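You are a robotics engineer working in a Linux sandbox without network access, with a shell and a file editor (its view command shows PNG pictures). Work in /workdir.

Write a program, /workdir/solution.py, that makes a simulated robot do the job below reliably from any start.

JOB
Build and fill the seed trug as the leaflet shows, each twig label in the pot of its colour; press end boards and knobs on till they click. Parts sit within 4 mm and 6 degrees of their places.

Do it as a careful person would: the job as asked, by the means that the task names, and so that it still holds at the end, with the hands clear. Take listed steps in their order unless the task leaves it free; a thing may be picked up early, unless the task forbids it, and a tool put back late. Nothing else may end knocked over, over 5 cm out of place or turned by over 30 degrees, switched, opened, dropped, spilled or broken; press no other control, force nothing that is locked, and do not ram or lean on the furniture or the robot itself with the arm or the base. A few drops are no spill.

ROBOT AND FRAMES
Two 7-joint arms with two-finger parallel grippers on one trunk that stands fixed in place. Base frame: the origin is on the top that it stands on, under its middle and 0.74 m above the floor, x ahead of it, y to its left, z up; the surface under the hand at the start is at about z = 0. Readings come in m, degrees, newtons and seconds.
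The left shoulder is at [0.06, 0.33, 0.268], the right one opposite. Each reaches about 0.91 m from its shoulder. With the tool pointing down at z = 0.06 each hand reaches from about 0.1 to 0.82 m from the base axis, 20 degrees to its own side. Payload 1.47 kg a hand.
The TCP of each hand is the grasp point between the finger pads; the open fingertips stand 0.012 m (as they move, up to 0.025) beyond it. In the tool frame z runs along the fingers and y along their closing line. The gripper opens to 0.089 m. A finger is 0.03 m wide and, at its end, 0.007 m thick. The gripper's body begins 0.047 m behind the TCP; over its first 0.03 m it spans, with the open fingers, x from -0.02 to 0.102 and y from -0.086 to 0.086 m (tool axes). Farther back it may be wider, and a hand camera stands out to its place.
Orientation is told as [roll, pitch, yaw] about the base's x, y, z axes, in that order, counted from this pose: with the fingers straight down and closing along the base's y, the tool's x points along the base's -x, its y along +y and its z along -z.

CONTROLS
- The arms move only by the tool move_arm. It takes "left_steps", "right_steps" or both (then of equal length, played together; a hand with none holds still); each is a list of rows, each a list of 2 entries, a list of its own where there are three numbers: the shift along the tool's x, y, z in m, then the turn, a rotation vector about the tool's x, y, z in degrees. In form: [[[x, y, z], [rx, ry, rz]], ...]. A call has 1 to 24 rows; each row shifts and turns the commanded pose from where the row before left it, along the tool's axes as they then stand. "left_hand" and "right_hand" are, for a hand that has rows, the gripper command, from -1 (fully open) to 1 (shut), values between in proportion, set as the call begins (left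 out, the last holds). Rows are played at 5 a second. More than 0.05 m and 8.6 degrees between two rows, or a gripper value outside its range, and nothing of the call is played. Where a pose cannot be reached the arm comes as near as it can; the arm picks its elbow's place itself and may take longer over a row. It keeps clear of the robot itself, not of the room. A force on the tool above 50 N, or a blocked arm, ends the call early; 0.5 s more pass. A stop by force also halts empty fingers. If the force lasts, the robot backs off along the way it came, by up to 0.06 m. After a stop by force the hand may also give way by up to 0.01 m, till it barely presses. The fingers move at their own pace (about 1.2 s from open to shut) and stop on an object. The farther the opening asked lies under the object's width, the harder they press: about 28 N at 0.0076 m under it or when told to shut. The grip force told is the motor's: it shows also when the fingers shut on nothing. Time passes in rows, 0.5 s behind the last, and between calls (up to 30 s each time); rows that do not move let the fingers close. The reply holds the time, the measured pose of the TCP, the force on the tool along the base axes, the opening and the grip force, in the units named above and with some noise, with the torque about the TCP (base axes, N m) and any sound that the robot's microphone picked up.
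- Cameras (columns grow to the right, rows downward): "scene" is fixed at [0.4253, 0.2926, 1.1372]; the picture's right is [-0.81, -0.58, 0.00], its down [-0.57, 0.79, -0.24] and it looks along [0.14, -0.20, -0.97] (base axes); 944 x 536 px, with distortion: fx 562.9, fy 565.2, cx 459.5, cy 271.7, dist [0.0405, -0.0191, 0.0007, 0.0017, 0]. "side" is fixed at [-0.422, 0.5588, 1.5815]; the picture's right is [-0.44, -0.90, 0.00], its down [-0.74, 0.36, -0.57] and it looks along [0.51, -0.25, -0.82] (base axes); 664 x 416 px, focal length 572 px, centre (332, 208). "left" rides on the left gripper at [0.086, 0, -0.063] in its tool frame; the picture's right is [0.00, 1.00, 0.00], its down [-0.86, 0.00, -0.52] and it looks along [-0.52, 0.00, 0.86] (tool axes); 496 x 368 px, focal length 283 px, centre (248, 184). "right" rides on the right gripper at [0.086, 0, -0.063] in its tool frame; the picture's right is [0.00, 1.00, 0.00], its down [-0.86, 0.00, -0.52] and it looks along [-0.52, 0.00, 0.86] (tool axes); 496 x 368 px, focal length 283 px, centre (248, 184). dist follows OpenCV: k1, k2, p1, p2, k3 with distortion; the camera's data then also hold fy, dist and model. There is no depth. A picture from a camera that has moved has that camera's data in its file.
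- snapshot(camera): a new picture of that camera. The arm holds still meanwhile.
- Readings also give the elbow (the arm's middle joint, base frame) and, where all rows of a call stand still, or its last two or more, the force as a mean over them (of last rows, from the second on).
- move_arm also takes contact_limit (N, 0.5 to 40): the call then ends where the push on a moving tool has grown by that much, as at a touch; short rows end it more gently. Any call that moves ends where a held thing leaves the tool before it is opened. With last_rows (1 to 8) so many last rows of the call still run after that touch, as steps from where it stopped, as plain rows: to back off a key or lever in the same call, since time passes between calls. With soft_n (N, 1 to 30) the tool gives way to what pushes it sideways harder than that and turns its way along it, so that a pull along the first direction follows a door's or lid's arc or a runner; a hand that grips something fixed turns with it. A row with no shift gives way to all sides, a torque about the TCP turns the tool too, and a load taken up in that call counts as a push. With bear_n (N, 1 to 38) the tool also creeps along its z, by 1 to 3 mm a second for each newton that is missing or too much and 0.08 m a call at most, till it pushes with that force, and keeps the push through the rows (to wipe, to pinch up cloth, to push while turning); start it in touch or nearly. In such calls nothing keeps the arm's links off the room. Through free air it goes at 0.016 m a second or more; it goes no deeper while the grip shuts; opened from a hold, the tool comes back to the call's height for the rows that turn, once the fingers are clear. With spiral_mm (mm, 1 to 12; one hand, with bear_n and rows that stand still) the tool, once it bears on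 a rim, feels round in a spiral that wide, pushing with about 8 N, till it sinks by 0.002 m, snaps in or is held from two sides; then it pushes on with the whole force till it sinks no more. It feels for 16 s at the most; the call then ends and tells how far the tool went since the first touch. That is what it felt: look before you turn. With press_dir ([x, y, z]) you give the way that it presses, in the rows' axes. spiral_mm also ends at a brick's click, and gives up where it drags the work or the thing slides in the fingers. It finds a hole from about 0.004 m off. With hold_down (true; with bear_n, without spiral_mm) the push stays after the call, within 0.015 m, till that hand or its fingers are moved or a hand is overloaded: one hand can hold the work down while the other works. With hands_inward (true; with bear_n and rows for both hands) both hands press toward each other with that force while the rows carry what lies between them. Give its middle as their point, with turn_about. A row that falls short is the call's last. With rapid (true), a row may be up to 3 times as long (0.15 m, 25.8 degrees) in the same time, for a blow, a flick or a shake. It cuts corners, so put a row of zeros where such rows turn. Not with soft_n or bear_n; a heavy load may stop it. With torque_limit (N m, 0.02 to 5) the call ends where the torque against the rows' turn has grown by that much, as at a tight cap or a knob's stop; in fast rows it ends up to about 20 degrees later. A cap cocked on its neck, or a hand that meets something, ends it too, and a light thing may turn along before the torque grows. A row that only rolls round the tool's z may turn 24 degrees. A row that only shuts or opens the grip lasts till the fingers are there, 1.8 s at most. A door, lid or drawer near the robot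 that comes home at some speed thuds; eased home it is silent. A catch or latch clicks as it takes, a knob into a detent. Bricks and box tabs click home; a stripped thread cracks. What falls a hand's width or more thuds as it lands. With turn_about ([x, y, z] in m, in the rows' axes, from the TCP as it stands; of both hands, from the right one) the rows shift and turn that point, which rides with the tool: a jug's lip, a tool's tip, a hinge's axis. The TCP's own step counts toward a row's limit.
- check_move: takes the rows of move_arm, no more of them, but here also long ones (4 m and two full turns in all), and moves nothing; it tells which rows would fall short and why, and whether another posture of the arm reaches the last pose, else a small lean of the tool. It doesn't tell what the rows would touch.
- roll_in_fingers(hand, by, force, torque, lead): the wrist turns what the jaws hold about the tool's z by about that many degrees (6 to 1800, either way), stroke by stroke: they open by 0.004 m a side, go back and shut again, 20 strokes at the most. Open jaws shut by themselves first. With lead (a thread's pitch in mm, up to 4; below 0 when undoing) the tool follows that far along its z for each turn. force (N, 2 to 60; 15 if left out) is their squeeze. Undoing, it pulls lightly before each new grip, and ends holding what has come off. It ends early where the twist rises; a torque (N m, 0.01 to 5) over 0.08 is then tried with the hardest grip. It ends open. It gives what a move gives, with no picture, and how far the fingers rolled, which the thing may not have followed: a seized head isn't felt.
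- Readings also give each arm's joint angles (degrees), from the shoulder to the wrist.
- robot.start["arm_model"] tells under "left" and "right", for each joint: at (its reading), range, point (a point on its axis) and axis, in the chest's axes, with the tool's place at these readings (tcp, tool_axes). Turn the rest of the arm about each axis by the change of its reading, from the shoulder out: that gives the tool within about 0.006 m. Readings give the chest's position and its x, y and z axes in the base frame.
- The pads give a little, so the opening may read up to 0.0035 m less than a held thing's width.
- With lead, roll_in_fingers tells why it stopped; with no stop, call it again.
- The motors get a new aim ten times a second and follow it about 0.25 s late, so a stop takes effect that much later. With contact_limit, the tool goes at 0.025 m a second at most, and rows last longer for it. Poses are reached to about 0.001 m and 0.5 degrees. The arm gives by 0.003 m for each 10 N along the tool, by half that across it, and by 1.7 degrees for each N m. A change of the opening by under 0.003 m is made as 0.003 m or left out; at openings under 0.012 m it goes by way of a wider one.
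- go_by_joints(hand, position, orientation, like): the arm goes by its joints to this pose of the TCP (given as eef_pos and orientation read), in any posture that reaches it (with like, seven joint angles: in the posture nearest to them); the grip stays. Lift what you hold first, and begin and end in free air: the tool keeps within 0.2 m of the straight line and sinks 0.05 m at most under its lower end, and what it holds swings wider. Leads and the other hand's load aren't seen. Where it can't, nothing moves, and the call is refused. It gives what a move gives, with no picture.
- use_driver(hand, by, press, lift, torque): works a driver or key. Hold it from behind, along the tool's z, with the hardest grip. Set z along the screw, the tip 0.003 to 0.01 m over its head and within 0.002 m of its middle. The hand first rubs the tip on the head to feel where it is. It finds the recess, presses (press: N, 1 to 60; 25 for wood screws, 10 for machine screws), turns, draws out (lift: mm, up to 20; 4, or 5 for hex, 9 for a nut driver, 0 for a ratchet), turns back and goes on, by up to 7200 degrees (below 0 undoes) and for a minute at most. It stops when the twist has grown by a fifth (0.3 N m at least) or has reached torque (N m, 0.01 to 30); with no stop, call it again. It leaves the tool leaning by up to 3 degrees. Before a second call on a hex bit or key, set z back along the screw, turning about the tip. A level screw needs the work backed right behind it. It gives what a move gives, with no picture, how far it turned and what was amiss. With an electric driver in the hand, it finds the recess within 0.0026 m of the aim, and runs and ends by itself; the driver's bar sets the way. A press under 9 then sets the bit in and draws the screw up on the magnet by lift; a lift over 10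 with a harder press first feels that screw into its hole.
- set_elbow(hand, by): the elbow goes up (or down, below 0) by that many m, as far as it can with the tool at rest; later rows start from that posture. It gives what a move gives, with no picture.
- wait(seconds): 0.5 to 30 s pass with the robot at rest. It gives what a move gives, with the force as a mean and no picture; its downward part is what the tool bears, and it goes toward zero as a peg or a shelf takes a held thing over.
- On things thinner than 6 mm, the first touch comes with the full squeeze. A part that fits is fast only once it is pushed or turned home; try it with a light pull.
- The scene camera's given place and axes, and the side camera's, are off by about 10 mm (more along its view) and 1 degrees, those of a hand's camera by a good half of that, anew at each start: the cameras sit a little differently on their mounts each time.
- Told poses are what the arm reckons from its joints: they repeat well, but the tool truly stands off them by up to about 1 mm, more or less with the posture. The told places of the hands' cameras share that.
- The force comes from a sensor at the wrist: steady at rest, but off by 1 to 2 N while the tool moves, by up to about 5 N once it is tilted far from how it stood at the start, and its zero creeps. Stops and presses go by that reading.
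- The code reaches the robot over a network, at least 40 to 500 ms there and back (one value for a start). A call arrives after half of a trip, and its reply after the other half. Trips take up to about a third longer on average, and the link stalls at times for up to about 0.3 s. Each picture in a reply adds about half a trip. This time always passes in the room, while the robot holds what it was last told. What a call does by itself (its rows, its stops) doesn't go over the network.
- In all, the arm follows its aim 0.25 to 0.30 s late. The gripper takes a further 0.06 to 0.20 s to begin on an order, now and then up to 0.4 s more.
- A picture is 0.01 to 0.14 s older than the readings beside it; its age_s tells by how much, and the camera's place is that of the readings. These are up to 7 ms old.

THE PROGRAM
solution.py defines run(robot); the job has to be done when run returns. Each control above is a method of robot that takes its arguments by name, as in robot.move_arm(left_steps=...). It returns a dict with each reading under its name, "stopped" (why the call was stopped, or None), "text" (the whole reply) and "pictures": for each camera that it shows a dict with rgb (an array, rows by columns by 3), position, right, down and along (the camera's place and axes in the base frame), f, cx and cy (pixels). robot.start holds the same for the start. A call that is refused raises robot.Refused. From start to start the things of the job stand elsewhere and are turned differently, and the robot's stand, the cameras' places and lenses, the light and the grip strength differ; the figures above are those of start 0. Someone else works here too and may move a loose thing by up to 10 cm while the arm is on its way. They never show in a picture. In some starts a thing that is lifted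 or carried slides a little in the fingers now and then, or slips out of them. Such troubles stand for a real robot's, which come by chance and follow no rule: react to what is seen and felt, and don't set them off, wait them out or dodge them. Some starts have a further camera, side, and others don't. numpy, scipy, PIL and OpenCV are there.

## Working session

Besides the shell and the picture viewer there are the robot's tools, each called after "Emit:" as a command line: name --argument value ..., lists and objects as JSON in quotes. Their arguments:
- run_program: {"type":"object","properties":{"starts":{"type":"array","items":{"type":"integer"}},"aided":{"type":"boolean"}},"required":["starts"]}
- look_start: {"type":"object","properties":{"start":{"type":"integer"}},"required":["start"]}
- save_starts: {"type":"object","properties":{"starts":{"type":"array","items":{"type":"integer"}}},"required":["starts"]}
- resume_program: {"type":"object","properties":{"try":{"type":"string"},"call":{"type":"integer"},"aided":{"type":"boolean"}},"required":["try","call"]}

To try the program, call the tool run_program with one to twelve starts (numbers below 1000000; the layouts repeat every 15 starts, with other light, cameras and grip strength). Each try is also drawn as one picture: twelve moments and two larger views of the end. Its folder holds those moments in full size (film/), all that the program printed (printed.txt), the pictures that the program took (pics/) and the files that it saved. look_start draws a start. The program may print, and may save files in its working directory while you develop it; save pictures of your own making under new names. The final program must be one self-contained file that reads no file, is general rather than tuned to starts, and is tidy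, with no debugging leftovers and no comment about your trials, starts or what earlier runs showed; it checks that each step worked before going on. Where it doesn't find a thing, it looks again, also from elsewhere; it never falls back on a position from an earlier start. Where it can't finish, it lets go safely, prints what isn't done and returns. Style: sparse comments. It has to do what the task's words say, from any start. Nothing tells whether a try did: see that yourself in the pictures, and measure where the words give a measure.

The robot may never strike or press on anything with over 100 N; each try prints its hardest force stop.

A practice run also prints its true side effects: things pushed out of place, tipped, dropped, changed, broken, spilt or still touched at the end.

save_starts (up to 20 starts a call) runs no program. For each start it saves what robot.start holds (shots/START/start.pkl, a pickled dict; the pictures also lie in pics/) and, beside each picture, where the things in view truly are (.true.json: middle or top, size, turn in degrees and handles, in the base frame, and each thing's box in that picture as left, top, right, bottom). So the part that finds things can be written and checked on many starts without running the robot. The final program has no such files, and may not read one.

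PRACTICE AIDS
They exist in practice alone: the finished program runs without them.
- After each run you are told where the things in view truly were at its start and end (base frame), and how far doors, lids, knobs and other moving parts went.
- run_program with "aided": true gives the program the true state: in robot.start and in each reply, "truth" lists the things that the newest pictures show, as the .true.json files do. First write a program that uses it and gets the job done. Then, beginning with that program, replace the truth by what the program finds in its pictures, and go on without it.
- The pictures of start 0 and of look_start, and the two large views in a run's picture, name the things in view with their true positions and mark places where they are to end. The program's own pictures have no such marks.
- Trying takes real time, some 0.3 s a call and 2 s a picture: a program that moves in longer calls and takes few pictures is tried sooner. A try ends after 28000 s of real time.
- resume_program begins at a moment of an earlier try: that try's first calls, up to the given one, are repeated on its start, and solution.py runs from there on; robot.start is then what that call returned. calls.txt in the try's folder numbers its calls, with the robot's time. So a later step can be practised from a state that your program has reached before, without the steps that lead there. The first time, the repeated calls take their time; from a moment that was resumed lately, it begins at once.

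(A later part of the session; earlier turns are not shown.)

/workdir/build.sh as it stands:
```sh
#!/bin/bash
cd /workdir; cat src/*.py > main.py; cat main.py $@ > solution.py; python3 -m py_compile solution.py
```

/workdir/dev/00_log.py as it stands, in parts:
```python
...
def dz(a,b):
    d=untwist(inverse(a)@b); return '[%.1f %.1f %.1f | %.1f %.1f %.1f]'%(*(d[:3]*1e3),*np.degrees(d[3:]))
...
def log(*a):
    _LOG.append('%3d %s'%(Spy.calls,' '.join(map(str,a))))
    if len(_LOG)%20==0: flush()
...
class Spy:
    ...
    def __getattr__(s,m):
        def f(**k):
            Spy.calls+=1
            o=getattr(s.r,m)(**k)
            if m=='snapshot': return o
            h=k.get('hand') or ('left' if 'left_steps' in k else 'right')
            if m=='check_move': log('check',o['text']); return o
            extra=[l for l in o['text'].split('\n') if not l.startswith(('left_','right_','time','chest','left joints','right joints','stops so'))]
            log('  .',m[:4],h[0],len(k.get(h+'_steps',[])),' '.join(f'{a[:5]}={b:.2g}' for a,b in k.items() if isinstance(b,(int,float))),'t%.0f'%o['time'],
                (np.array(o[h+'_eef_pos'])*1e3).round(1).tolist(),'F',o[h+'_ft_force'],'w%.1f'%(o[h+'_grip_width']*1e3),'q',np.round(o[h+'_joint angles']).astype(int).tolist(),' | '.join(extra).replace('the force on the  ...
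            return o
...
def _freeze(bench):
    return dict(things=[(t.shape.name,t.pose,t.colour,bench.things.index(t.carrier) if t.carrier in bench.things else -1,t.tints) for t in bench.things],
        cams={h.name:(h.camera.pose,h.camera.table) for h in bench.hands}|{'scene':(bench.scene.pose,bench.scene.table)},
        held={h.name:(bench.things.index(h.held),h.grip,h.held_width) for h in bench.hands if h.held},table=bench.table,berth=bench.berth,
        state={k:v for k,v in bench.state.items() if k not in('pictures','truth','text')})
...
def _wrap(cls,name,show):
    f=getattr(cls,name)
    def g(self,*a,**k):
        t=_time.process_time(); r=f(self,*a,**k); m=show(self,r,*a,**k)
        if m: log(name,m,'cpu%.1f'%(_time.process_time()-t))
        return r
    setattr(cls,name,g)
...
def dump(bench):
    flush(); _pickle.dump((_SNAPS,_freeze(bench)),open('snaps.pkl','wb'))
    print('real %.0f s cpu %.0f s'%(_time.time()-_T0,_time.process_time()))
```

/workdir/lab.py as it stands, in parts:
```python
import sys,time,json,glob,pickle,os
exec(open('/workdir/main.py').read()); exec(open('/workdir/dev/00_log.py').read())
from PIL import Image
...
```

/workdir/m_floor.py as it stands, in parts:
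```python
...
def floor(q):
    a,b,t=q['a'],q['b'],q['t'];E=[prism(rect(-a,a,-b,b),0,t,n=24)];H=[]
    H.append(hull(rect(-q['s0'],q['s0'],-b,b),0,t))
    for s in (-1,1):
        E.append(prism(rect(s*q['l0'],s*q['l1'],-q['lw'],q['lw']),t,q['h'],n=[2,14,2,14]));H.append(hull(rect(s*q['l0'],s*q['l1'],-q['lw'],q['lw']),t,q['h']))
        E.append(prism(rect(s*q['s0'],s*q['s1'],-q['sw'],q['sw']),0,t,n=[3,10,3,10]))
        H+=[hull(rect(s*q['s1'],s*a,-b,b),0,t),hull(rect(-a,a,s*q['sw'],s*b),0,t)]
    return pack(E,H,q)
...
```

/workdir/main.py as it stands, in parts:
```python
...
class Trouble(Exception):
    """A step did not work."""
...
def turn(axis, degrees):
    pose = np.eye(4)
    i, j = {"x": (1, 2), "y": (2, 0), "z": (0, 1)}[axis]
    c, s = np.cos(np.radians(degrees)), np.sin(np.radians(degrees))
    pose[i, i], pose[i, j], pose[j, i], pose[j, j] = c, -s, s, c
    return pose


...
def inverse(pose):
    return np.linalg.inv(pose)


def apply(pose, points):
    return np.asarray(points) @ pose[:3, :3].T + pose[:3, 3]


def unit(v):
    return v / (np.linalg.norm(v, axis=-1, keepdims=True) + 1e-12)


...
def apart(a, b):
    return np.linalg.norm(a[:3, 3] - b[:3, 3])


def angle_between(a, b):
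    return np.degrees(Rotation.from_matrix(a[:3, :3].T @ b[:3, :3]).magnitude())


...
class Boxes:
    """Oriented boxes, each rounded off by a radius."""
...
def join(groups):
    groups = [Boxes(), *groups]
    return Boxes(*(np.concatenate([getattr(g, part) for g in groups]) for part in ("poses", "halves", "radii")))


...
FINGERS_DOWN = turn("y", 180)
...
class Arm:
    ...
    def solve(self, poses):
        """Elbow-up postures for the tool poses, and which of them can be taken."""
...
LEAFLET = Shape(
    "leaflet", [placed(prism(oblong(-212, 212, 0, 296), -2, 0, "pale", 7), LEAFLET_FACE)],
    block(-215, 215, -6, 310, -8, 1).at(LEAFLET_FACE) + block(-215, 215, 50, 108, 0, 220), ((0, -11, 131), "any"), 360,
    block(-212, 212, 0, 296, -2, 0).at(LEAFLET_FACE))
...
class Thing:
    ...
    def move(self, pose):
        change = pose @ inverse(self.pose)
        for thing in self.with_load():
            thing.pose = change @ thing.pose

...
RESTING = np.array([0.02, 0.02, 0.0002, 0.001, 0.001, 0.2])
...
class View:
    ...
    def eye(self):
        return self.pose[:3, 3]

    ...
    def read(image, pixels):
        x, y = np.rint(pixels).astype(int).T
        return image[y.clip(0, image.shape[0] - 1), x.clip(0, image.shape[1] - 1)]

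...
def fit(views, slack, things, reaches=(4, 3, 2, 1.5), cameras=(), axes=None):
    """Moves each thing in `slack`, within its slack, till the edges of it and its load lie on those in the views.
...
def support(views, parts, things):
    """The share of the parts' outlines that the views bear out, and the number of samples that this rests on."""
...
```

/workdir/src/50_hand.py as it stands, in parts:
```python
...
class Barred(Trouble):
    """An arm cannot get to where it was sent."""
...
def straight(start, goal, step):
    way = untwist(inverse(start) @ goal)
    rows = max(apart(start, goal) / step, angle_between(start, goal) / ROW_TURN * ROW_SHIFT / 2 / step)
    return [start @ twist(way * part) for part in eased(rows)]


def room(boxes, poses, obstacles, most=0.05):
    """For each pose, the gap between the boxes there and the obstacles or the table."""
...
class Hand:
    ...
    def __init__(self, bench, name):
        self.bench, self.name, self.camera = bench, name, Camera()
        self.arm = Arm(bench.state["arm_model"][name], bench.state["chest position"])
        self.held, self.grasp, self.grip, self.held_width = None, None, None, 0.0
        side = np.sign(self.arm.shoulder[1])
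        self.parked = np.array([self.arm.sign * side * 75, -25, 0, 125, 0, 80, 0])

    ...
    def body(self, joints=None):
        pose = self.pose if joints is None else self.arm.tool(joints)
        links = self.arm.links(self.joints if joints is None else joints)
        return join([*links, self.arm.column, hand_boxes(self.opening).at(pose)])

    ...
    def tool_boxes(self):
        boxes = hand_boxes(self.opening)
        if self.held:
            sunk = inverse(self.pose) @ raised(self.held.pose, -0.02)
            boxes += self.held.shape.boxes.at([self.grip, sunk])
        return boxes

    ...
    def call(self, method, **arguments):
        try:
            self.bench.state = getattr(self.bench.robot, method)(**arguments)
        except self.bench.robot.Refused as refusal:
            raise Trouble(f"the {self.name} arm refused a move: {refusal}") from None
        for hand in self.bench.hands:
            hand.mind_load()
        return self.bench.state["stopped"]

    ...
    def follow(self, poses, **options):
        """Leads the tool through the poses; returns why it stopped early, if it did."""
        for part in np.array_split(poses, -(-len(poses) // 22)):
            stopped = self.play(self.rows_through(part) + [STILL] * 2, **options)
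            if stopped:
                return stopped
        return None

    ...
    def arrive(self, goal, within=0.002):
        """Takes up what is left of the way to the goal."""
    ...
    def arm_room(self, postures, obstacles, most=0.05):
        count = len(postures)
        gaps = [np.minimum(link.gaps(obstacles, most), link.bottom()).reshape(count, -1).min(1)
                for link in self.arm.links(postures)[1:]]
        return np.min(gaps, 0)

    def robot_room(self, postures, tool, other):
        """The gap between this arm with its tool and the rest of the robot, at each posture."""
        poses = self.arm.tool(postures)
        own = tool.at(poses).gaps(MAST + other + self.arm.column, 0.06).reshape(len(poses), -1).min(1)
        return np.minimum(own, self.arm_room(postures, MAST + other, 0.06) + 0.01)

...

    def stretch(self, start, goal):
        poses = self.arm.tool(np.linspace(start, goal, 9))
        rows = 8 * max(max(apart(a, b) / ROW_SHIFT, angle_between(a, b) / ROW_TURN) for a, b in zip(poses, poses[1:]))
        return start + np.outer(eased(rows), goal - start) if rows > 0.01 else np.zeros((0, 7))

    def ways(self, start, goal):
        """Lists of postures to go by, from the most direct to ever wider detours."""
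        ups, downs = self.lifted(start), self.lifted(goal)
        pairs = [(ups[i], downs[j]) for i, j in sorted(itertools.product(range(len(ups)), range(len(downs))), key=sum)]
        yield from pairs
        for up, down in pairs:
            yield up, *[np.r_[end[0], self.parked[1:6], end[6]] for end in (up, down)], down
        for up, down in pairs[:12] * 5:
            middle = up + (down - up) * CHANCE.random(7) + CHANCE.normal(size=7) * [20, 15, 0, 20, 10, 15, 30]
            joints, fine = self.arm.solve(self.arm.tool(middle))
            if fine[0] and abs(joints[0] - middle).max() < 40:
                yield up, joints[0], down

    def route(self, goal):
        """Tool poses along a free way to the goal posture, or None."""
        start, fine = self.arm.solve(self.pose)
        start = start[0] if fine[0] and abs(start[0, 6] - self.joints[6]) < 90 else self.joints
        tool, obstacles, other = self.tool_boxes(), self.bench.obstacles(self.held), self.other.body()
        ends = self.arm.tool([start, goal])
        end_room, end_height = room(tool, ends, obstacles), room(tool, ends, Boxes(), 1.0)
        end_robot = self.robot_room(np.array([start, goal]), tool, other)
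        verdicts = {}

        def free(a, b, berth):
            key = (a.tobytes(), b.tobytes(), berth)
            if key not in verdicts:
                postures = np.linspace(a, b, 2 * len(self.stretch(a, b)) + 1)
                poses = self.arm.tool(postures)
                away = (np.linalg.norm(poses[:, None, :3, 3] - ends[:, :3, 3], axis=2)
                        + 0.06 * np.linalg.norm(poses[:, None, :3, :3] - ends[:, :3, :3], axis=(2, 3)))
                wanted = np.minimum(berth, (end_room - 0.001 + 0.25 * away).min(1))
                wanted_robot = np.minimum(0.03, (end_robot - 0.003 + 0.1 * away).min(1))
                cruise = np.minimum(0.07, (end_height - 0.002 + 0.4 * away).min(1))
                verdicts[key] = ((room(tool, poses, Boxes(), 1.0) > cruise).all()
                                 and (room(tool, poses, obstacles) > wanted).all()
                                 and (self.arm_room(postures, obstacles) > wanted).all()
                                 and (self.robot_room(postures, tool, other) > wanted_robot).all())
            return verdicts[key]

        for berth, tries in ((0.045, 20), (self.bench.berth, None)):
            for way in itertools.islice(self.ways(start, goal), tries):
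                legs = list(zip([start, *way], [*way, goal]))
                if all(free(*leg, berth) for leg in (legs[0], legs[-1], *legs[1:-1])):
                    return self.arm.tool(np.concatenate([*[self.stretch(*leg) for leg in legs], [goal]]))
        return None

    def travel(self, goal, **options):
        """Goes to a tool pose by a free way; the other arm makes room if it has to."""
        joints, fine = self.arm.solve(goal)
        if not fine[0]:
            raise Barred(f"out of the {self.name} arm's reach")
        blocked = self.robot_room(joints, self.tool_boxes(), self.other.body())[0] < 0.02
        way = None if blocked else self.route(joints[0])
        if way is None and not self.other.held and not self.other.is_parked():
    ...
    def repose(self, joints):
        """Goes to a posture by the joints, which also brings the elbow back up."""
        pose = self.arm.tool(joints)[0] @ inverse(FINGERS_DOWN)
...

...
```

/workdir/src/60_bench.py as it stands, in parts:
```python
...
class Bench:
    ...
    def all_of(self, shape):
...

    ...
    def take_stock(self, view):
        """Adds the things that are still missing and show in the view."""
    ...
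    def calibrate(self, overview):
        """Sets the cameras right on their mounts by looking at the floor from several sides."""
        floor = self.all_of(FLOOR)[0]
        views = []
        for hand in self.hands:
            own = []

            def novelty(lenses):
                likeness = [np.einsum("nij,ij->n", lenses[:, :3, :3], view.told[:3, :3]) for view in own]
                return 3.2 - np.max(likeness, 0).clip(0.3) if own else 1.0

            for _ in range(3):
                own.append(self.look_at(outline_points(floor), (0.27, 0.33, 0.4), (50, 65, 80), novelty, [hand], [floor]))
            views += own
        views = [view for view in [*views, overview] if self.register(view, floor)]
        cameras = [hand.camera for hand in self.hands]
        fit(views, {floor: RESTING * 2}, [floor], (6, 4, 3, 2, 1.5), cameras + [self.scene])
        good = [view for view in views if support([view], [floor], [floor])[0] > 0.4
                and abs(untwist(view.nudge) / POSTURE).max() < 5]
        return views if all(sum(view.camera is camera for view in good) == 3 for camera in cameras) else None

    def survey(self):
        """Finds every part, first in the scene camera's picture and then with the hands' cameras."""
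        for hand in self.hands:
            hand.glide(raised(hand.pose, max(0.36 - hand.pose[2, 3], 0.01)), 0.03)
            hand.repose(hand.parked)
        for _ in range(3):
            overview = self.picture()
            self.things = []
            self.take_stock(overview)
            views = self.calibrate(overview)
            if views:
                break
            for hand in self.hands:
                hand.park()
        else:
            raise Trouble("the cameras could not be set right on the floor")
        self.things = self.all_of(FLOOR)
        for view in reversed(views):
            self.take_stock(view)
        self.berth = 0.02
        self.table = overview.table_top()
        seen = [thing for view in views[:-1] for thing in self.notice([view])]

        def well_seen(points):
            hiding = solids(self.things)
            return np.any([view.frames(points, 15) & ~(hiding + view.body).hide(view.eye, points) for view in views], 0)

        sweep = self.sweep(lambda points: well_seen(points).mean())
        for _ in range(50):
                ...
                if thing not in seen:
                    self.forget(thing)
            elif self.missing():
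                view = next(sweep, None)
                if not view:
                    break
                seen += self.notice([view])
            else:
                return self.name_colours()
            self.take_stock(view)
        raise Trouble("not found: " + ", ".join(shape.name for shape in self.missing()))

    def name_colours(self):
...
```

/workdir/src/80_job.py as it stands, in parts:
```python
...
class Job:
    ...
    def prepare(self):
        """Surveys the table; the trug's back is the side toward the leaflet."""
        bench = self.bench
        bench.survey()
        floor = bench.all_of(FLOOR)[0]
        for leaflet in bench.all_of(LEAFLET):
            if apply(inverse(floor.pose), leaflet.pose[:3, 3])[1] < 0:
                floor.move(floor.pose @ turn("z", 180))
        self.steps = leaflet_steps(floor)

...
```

View /workdir/v/a.png

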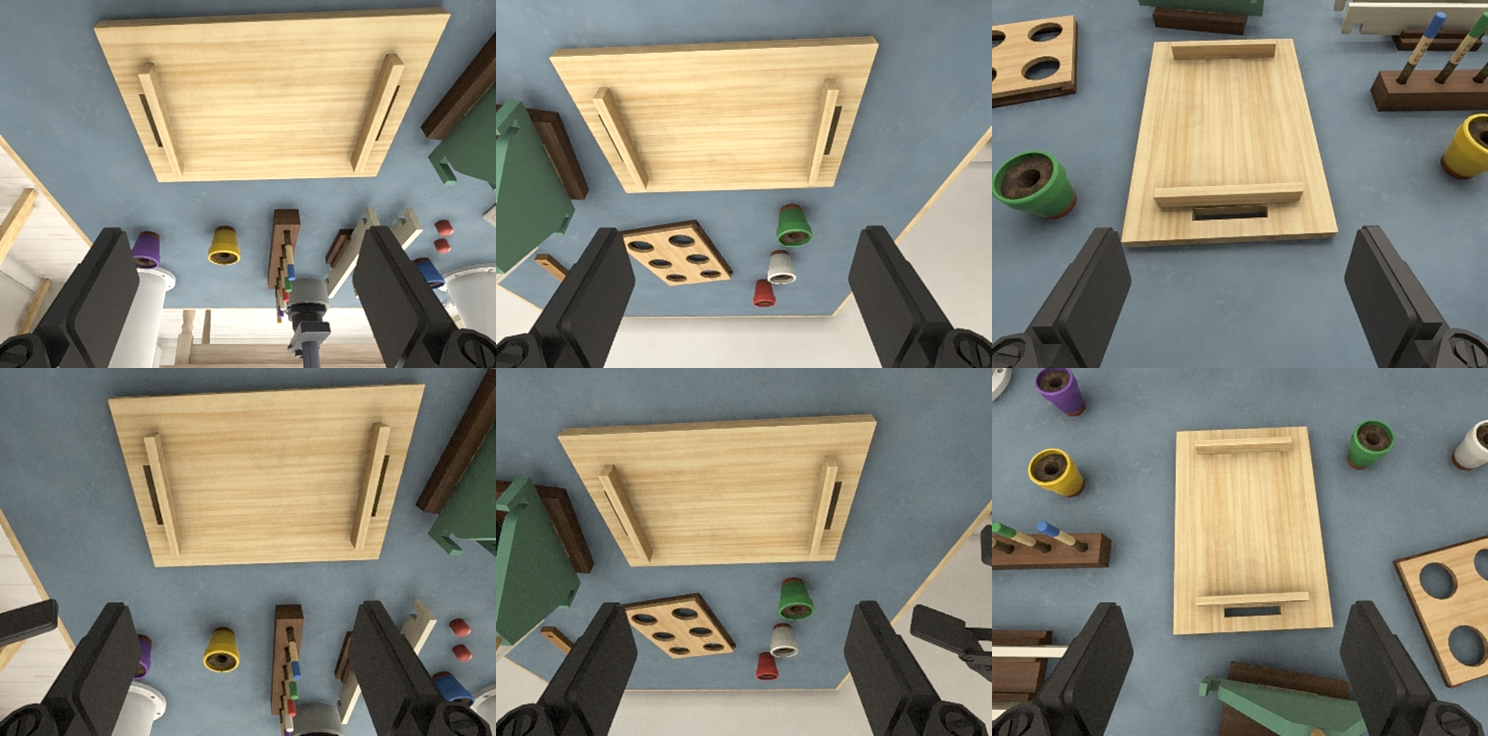

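```bash
cd /workdir && python3 - <<'E'
import re
s=open('src/50_hand.py').read()
a=s.index("    def stretch(self, start, goal):"); b=s.index("    def ways(self, start, goal):")
s=s[:a]+'''    def between(self, start, goal):
        """Postures close together on the joints' direct way."""
        poses = self.arm.tool(np.linspace(start, goal, 7))
        pace = max(apart(a, b) + angle_between(a, b) / 400 for a, b in zip(poses, poses[1:]))
        return np.linspace(start, goal, 3 + int(6 * pace / 0.02))

'''+s[b:]
a=s.index("    def route(self, goal):")
s=s[:a]+'''    def route(self, goal):
        """Postures to go by on a free way to the goal posture, or None."""
        start = self.joints
        tool, obstacles, other = self.tool_boxes(), self.bench.obstacles(self.held), self.other.body()
        ends = self.arm.tool([start, goal])
        end_room, end_height = room(tool, ends, obstacles), room(tool, ends, Boxes(), 1.0)
        end_arm = self.arm_room(np.array([start, goal]), obstacles)
        end_robot = self.robot_room(np.array([start, goal]), tool, other)
        verdicts = {}

        def free(a, b, berth):
            key = (a.tobytes(), b.tobytes(), berth)
            if key not in verdicts:
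                postures = self.between(a, b)
                poses = self.arm.tool(postures)
                away = (np.linalg.norm(poses[:, None, :3, 3] - ends[:, :3, 3], axis=2)
                        + 0.06 * np.linalg.norm(poses[:, None, :3, :3] - ends[:, :3, :3], axis=(2, 3)))

                def wanted(most, at_ends, growth):
                    """The gap asked for grows from what there is at either end."""
                    return np.minimum(most, (at_ends - 0.003 + growth * np.maximum(away - 0.04, 0)).min(1))

                verdicts[key] = ((room(tool, poses, Boxes(), 1.0) > wanted(0.07, end_height, 0.4)).all()
                                 and (room(tool, poses, obstacles) > wanted(berth, end_room, 0.25)).all()
                                 and (self.arm_room(postures, obstacles) > wanted(berth, end_arm, 0.1)).all()
                                 and (self.robot_room(postures, tool, other) > wanted(0.03, end_robot, 0.1)).all())
            return verdicts[key]

        for berth, tries in ((0.045, 20), (self.bench.berth, None)):
            for way in itertools.islice(self.ways(start, goal), tries):
                legs = list(zip([start, *way], [*way, goal]))
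                if all(free(*leg, berth) for leg in (legs[0], legs[-1], *legs[1:-1])):
                    return [*way, goal]
        return None

    def swing(self, goal):
        """Goes to a posture by the joints, which keeps the elbow up, in stretches that are nearly straight."""
        postures = self.between(self.joints, goal)
        points = self.arm.tool(postures)[:, :3, 3]
        bulge = np.linalg.norm(np.cross(points - points[0], unit(points[-1] - points[0])), axis=1).max()
        if bulge > 0.13 or points[:, 2].min() < points[[0, -1], 2].min() - 0.03:
            self.swing(postures.mean(0))
            self.swing(goal)
        elif abs(goal - self.joints).max() > 2 or np.linalg.norm(points[-1] - points[0]) > 0.003:
            pose = self.arm.tool(goal)[0] @ inverse(FINGERS_DOWN)
            try:
                stopped = self.call("go_by_joints", hand=self.name, position=pose[:3, 3].tolist(), like=goal.tolist(),
                                    orientation=Rotation.from_matrix(pose[:3, :3]).as_euler("xyz", True).tolist())
            except Barred:
                stopped = self.follow(self.arm.tool(postures[1:]))
            if stopped:
                raise Trouble(f"the {self.name} arm was stopped on its way: {stopped}")

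    def go(self, joints):
        """Goes to a posture by a free way; the other arm makes room if it has to."""
        blocked = self.robot_room(joints[None], self.tool_boxes(), self.other.body())[0] < 0.02
        way = None if blocked else self.route(joints)
        if way is None and joints is not self.parked and not self.other.held and not self.other.is_parked():
            self.other.park()
            blocked = True
        if way is None and blocked:
            way = self.route(joints)
        if way is None:
            raise Barred(f"no free way for the {self.name} arm")
        for posture in way:
            self.swing(posture)

    def travel(self, goal):
        joints, fine = self.arm.solve(goal)
        if not fine[0]:
            raise Barred(f"out of the {self.name} arm's reach")
        self.go(joints[0])
        self.arrive(goal)

    def is_parked(self):
        return apart(self.pose, self.arm.tool(self.parked)[0]) < 0.02

    def park(self):
        if not self.is_parked():
            self.go(self.parked)


'''
s=s.replace('''raise Trouble(f"the {self.name} arm refused a move''','''raise Barred(f"the {self.name} arm refused a move''')
s=s.replace("self.parked = np.array([self.arm.sign * side * 75, -25, 0, 125, 0, 80, 0])","self.parked = np.array([self.arm.sign * side * 75.0, -25, 0, 125, 0, 80, 0])")
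open('src/50_hand.py','w').write(s)

s=open('src/60_bench.py').read()
s=s.replace("hand.repose(hand.parked)","hand.swing(hand.parked)")
s=s.replace('''        fit(views, {floor: RESTING * 2}, [floor], (6, 4, 3, 2, 1.5), cameras + [self.scene])
        good = [view for view in views if support([view], [floor], [floor])[0] > 0.4
''','''        fit(views, {floor: RESTING * 2}, [floor], (8, 8, 6, 6, 4, 4, 3, 2, 1.5), cameras + [self.scene])
        good = [view for view in views if support([view], [floor], [floor])[0] > 0.55
''')
s=s.replace('''    def survey(self):''','''    def adjust(self, views):
        """Refines the cameras' mounts and all places together."""
        fit(views, {thing: RESTING for thing in self.things if not thing.carrier}, self.things, (6, 6, 4, 3, 2, 1.5),
            [hand.camera for hand in self.hands] + [self.scene])

    def survey(self):''')
s=s.replace('''        self.berth = 0.02
''','''        self.adjust(views)
        self.berth = 0.02
''')
s=s.replace('''            else:
                return self.name_colours()
            self.take_stock(view)
''','''            else:
                self.adjust(views)
                return self.name_colours()
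            self.take_stock(view)
            views.append(view)
''')
open('src/60_bench.py','w').write(s)
s=open('src/80_job.py').read()
s=s.replace('''        """Surveys the table; the trug's back is the side toward the leaflet."""''','''        """Surveys the table; the trug's back is the side that faces the leaflet, or away from the robot."""''')
s=s.replace('''        for leaflet in bench.all_of(LEAFLET):
            if apply(inverse(floor.pose), leaflet.pose[:3, 3])[1] < 0:
                floor.move(floor.pose @ turn("z", 180))
''','''        back = [1, 0, 0] - bench.all_of(LEAFLET)[0].pose[:3, 1] * -1
        if floor.pose[:3, 1] @ back < 0:
            floor.move(floor.pose @ turn("z", 180))
''').replace("[1, 0, 0] - bench.all_of(LEAFLET)[0].pose[:3, 1] * -1","bench.all_of(LEAFLET)[0].pose[:3, 1] + [1, 0, 0]")
open('src/80_job.py','w').write(s)
s=open('dev/00_log.py').read()
s=s.replace("            o=getattr(s.r,m)(**k)\n","            try: o=getattr(s.r,m)(**k)\n            except s.Refused as e: log('REFUSED',m,e); raise\n")
s=s.replace("'q',np.round(o[h+'_joint angles']).astype(int).tolist(),","'q',np.round(o[h+'_joint angles']).astype(int).tolist(),'miss%.0f'%abs(np.subtract(k['like'],o[h+'_joint angles'])).max() if 'like' in k else '',")
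s+='''_wrap(Bench,'adjust',lambda s,r,v:' '.join(dz(np.eye(4),c.pose) for c in [h.camera for h in s.hands]+[s.scene])+' sup '+' '.join('%.2f'%support([x],s.things,s.things)[0] for x in v))
'''
open('dev/00_log.py','w').write(s)
E
cat > dev/survey.py <<'E'
def run(robot):
    j=Job(Spy(robot));b=j.bench
    try:
        j.prepare(); _pickle.dump(_freeze(b),open('world.pkl','wb'))
    except Exception: print(_tb.format_exc()[-600:])
    dump(b)
E
./build.sh dev/00_log.py dev/survey.py
```

```text
(no output)
```

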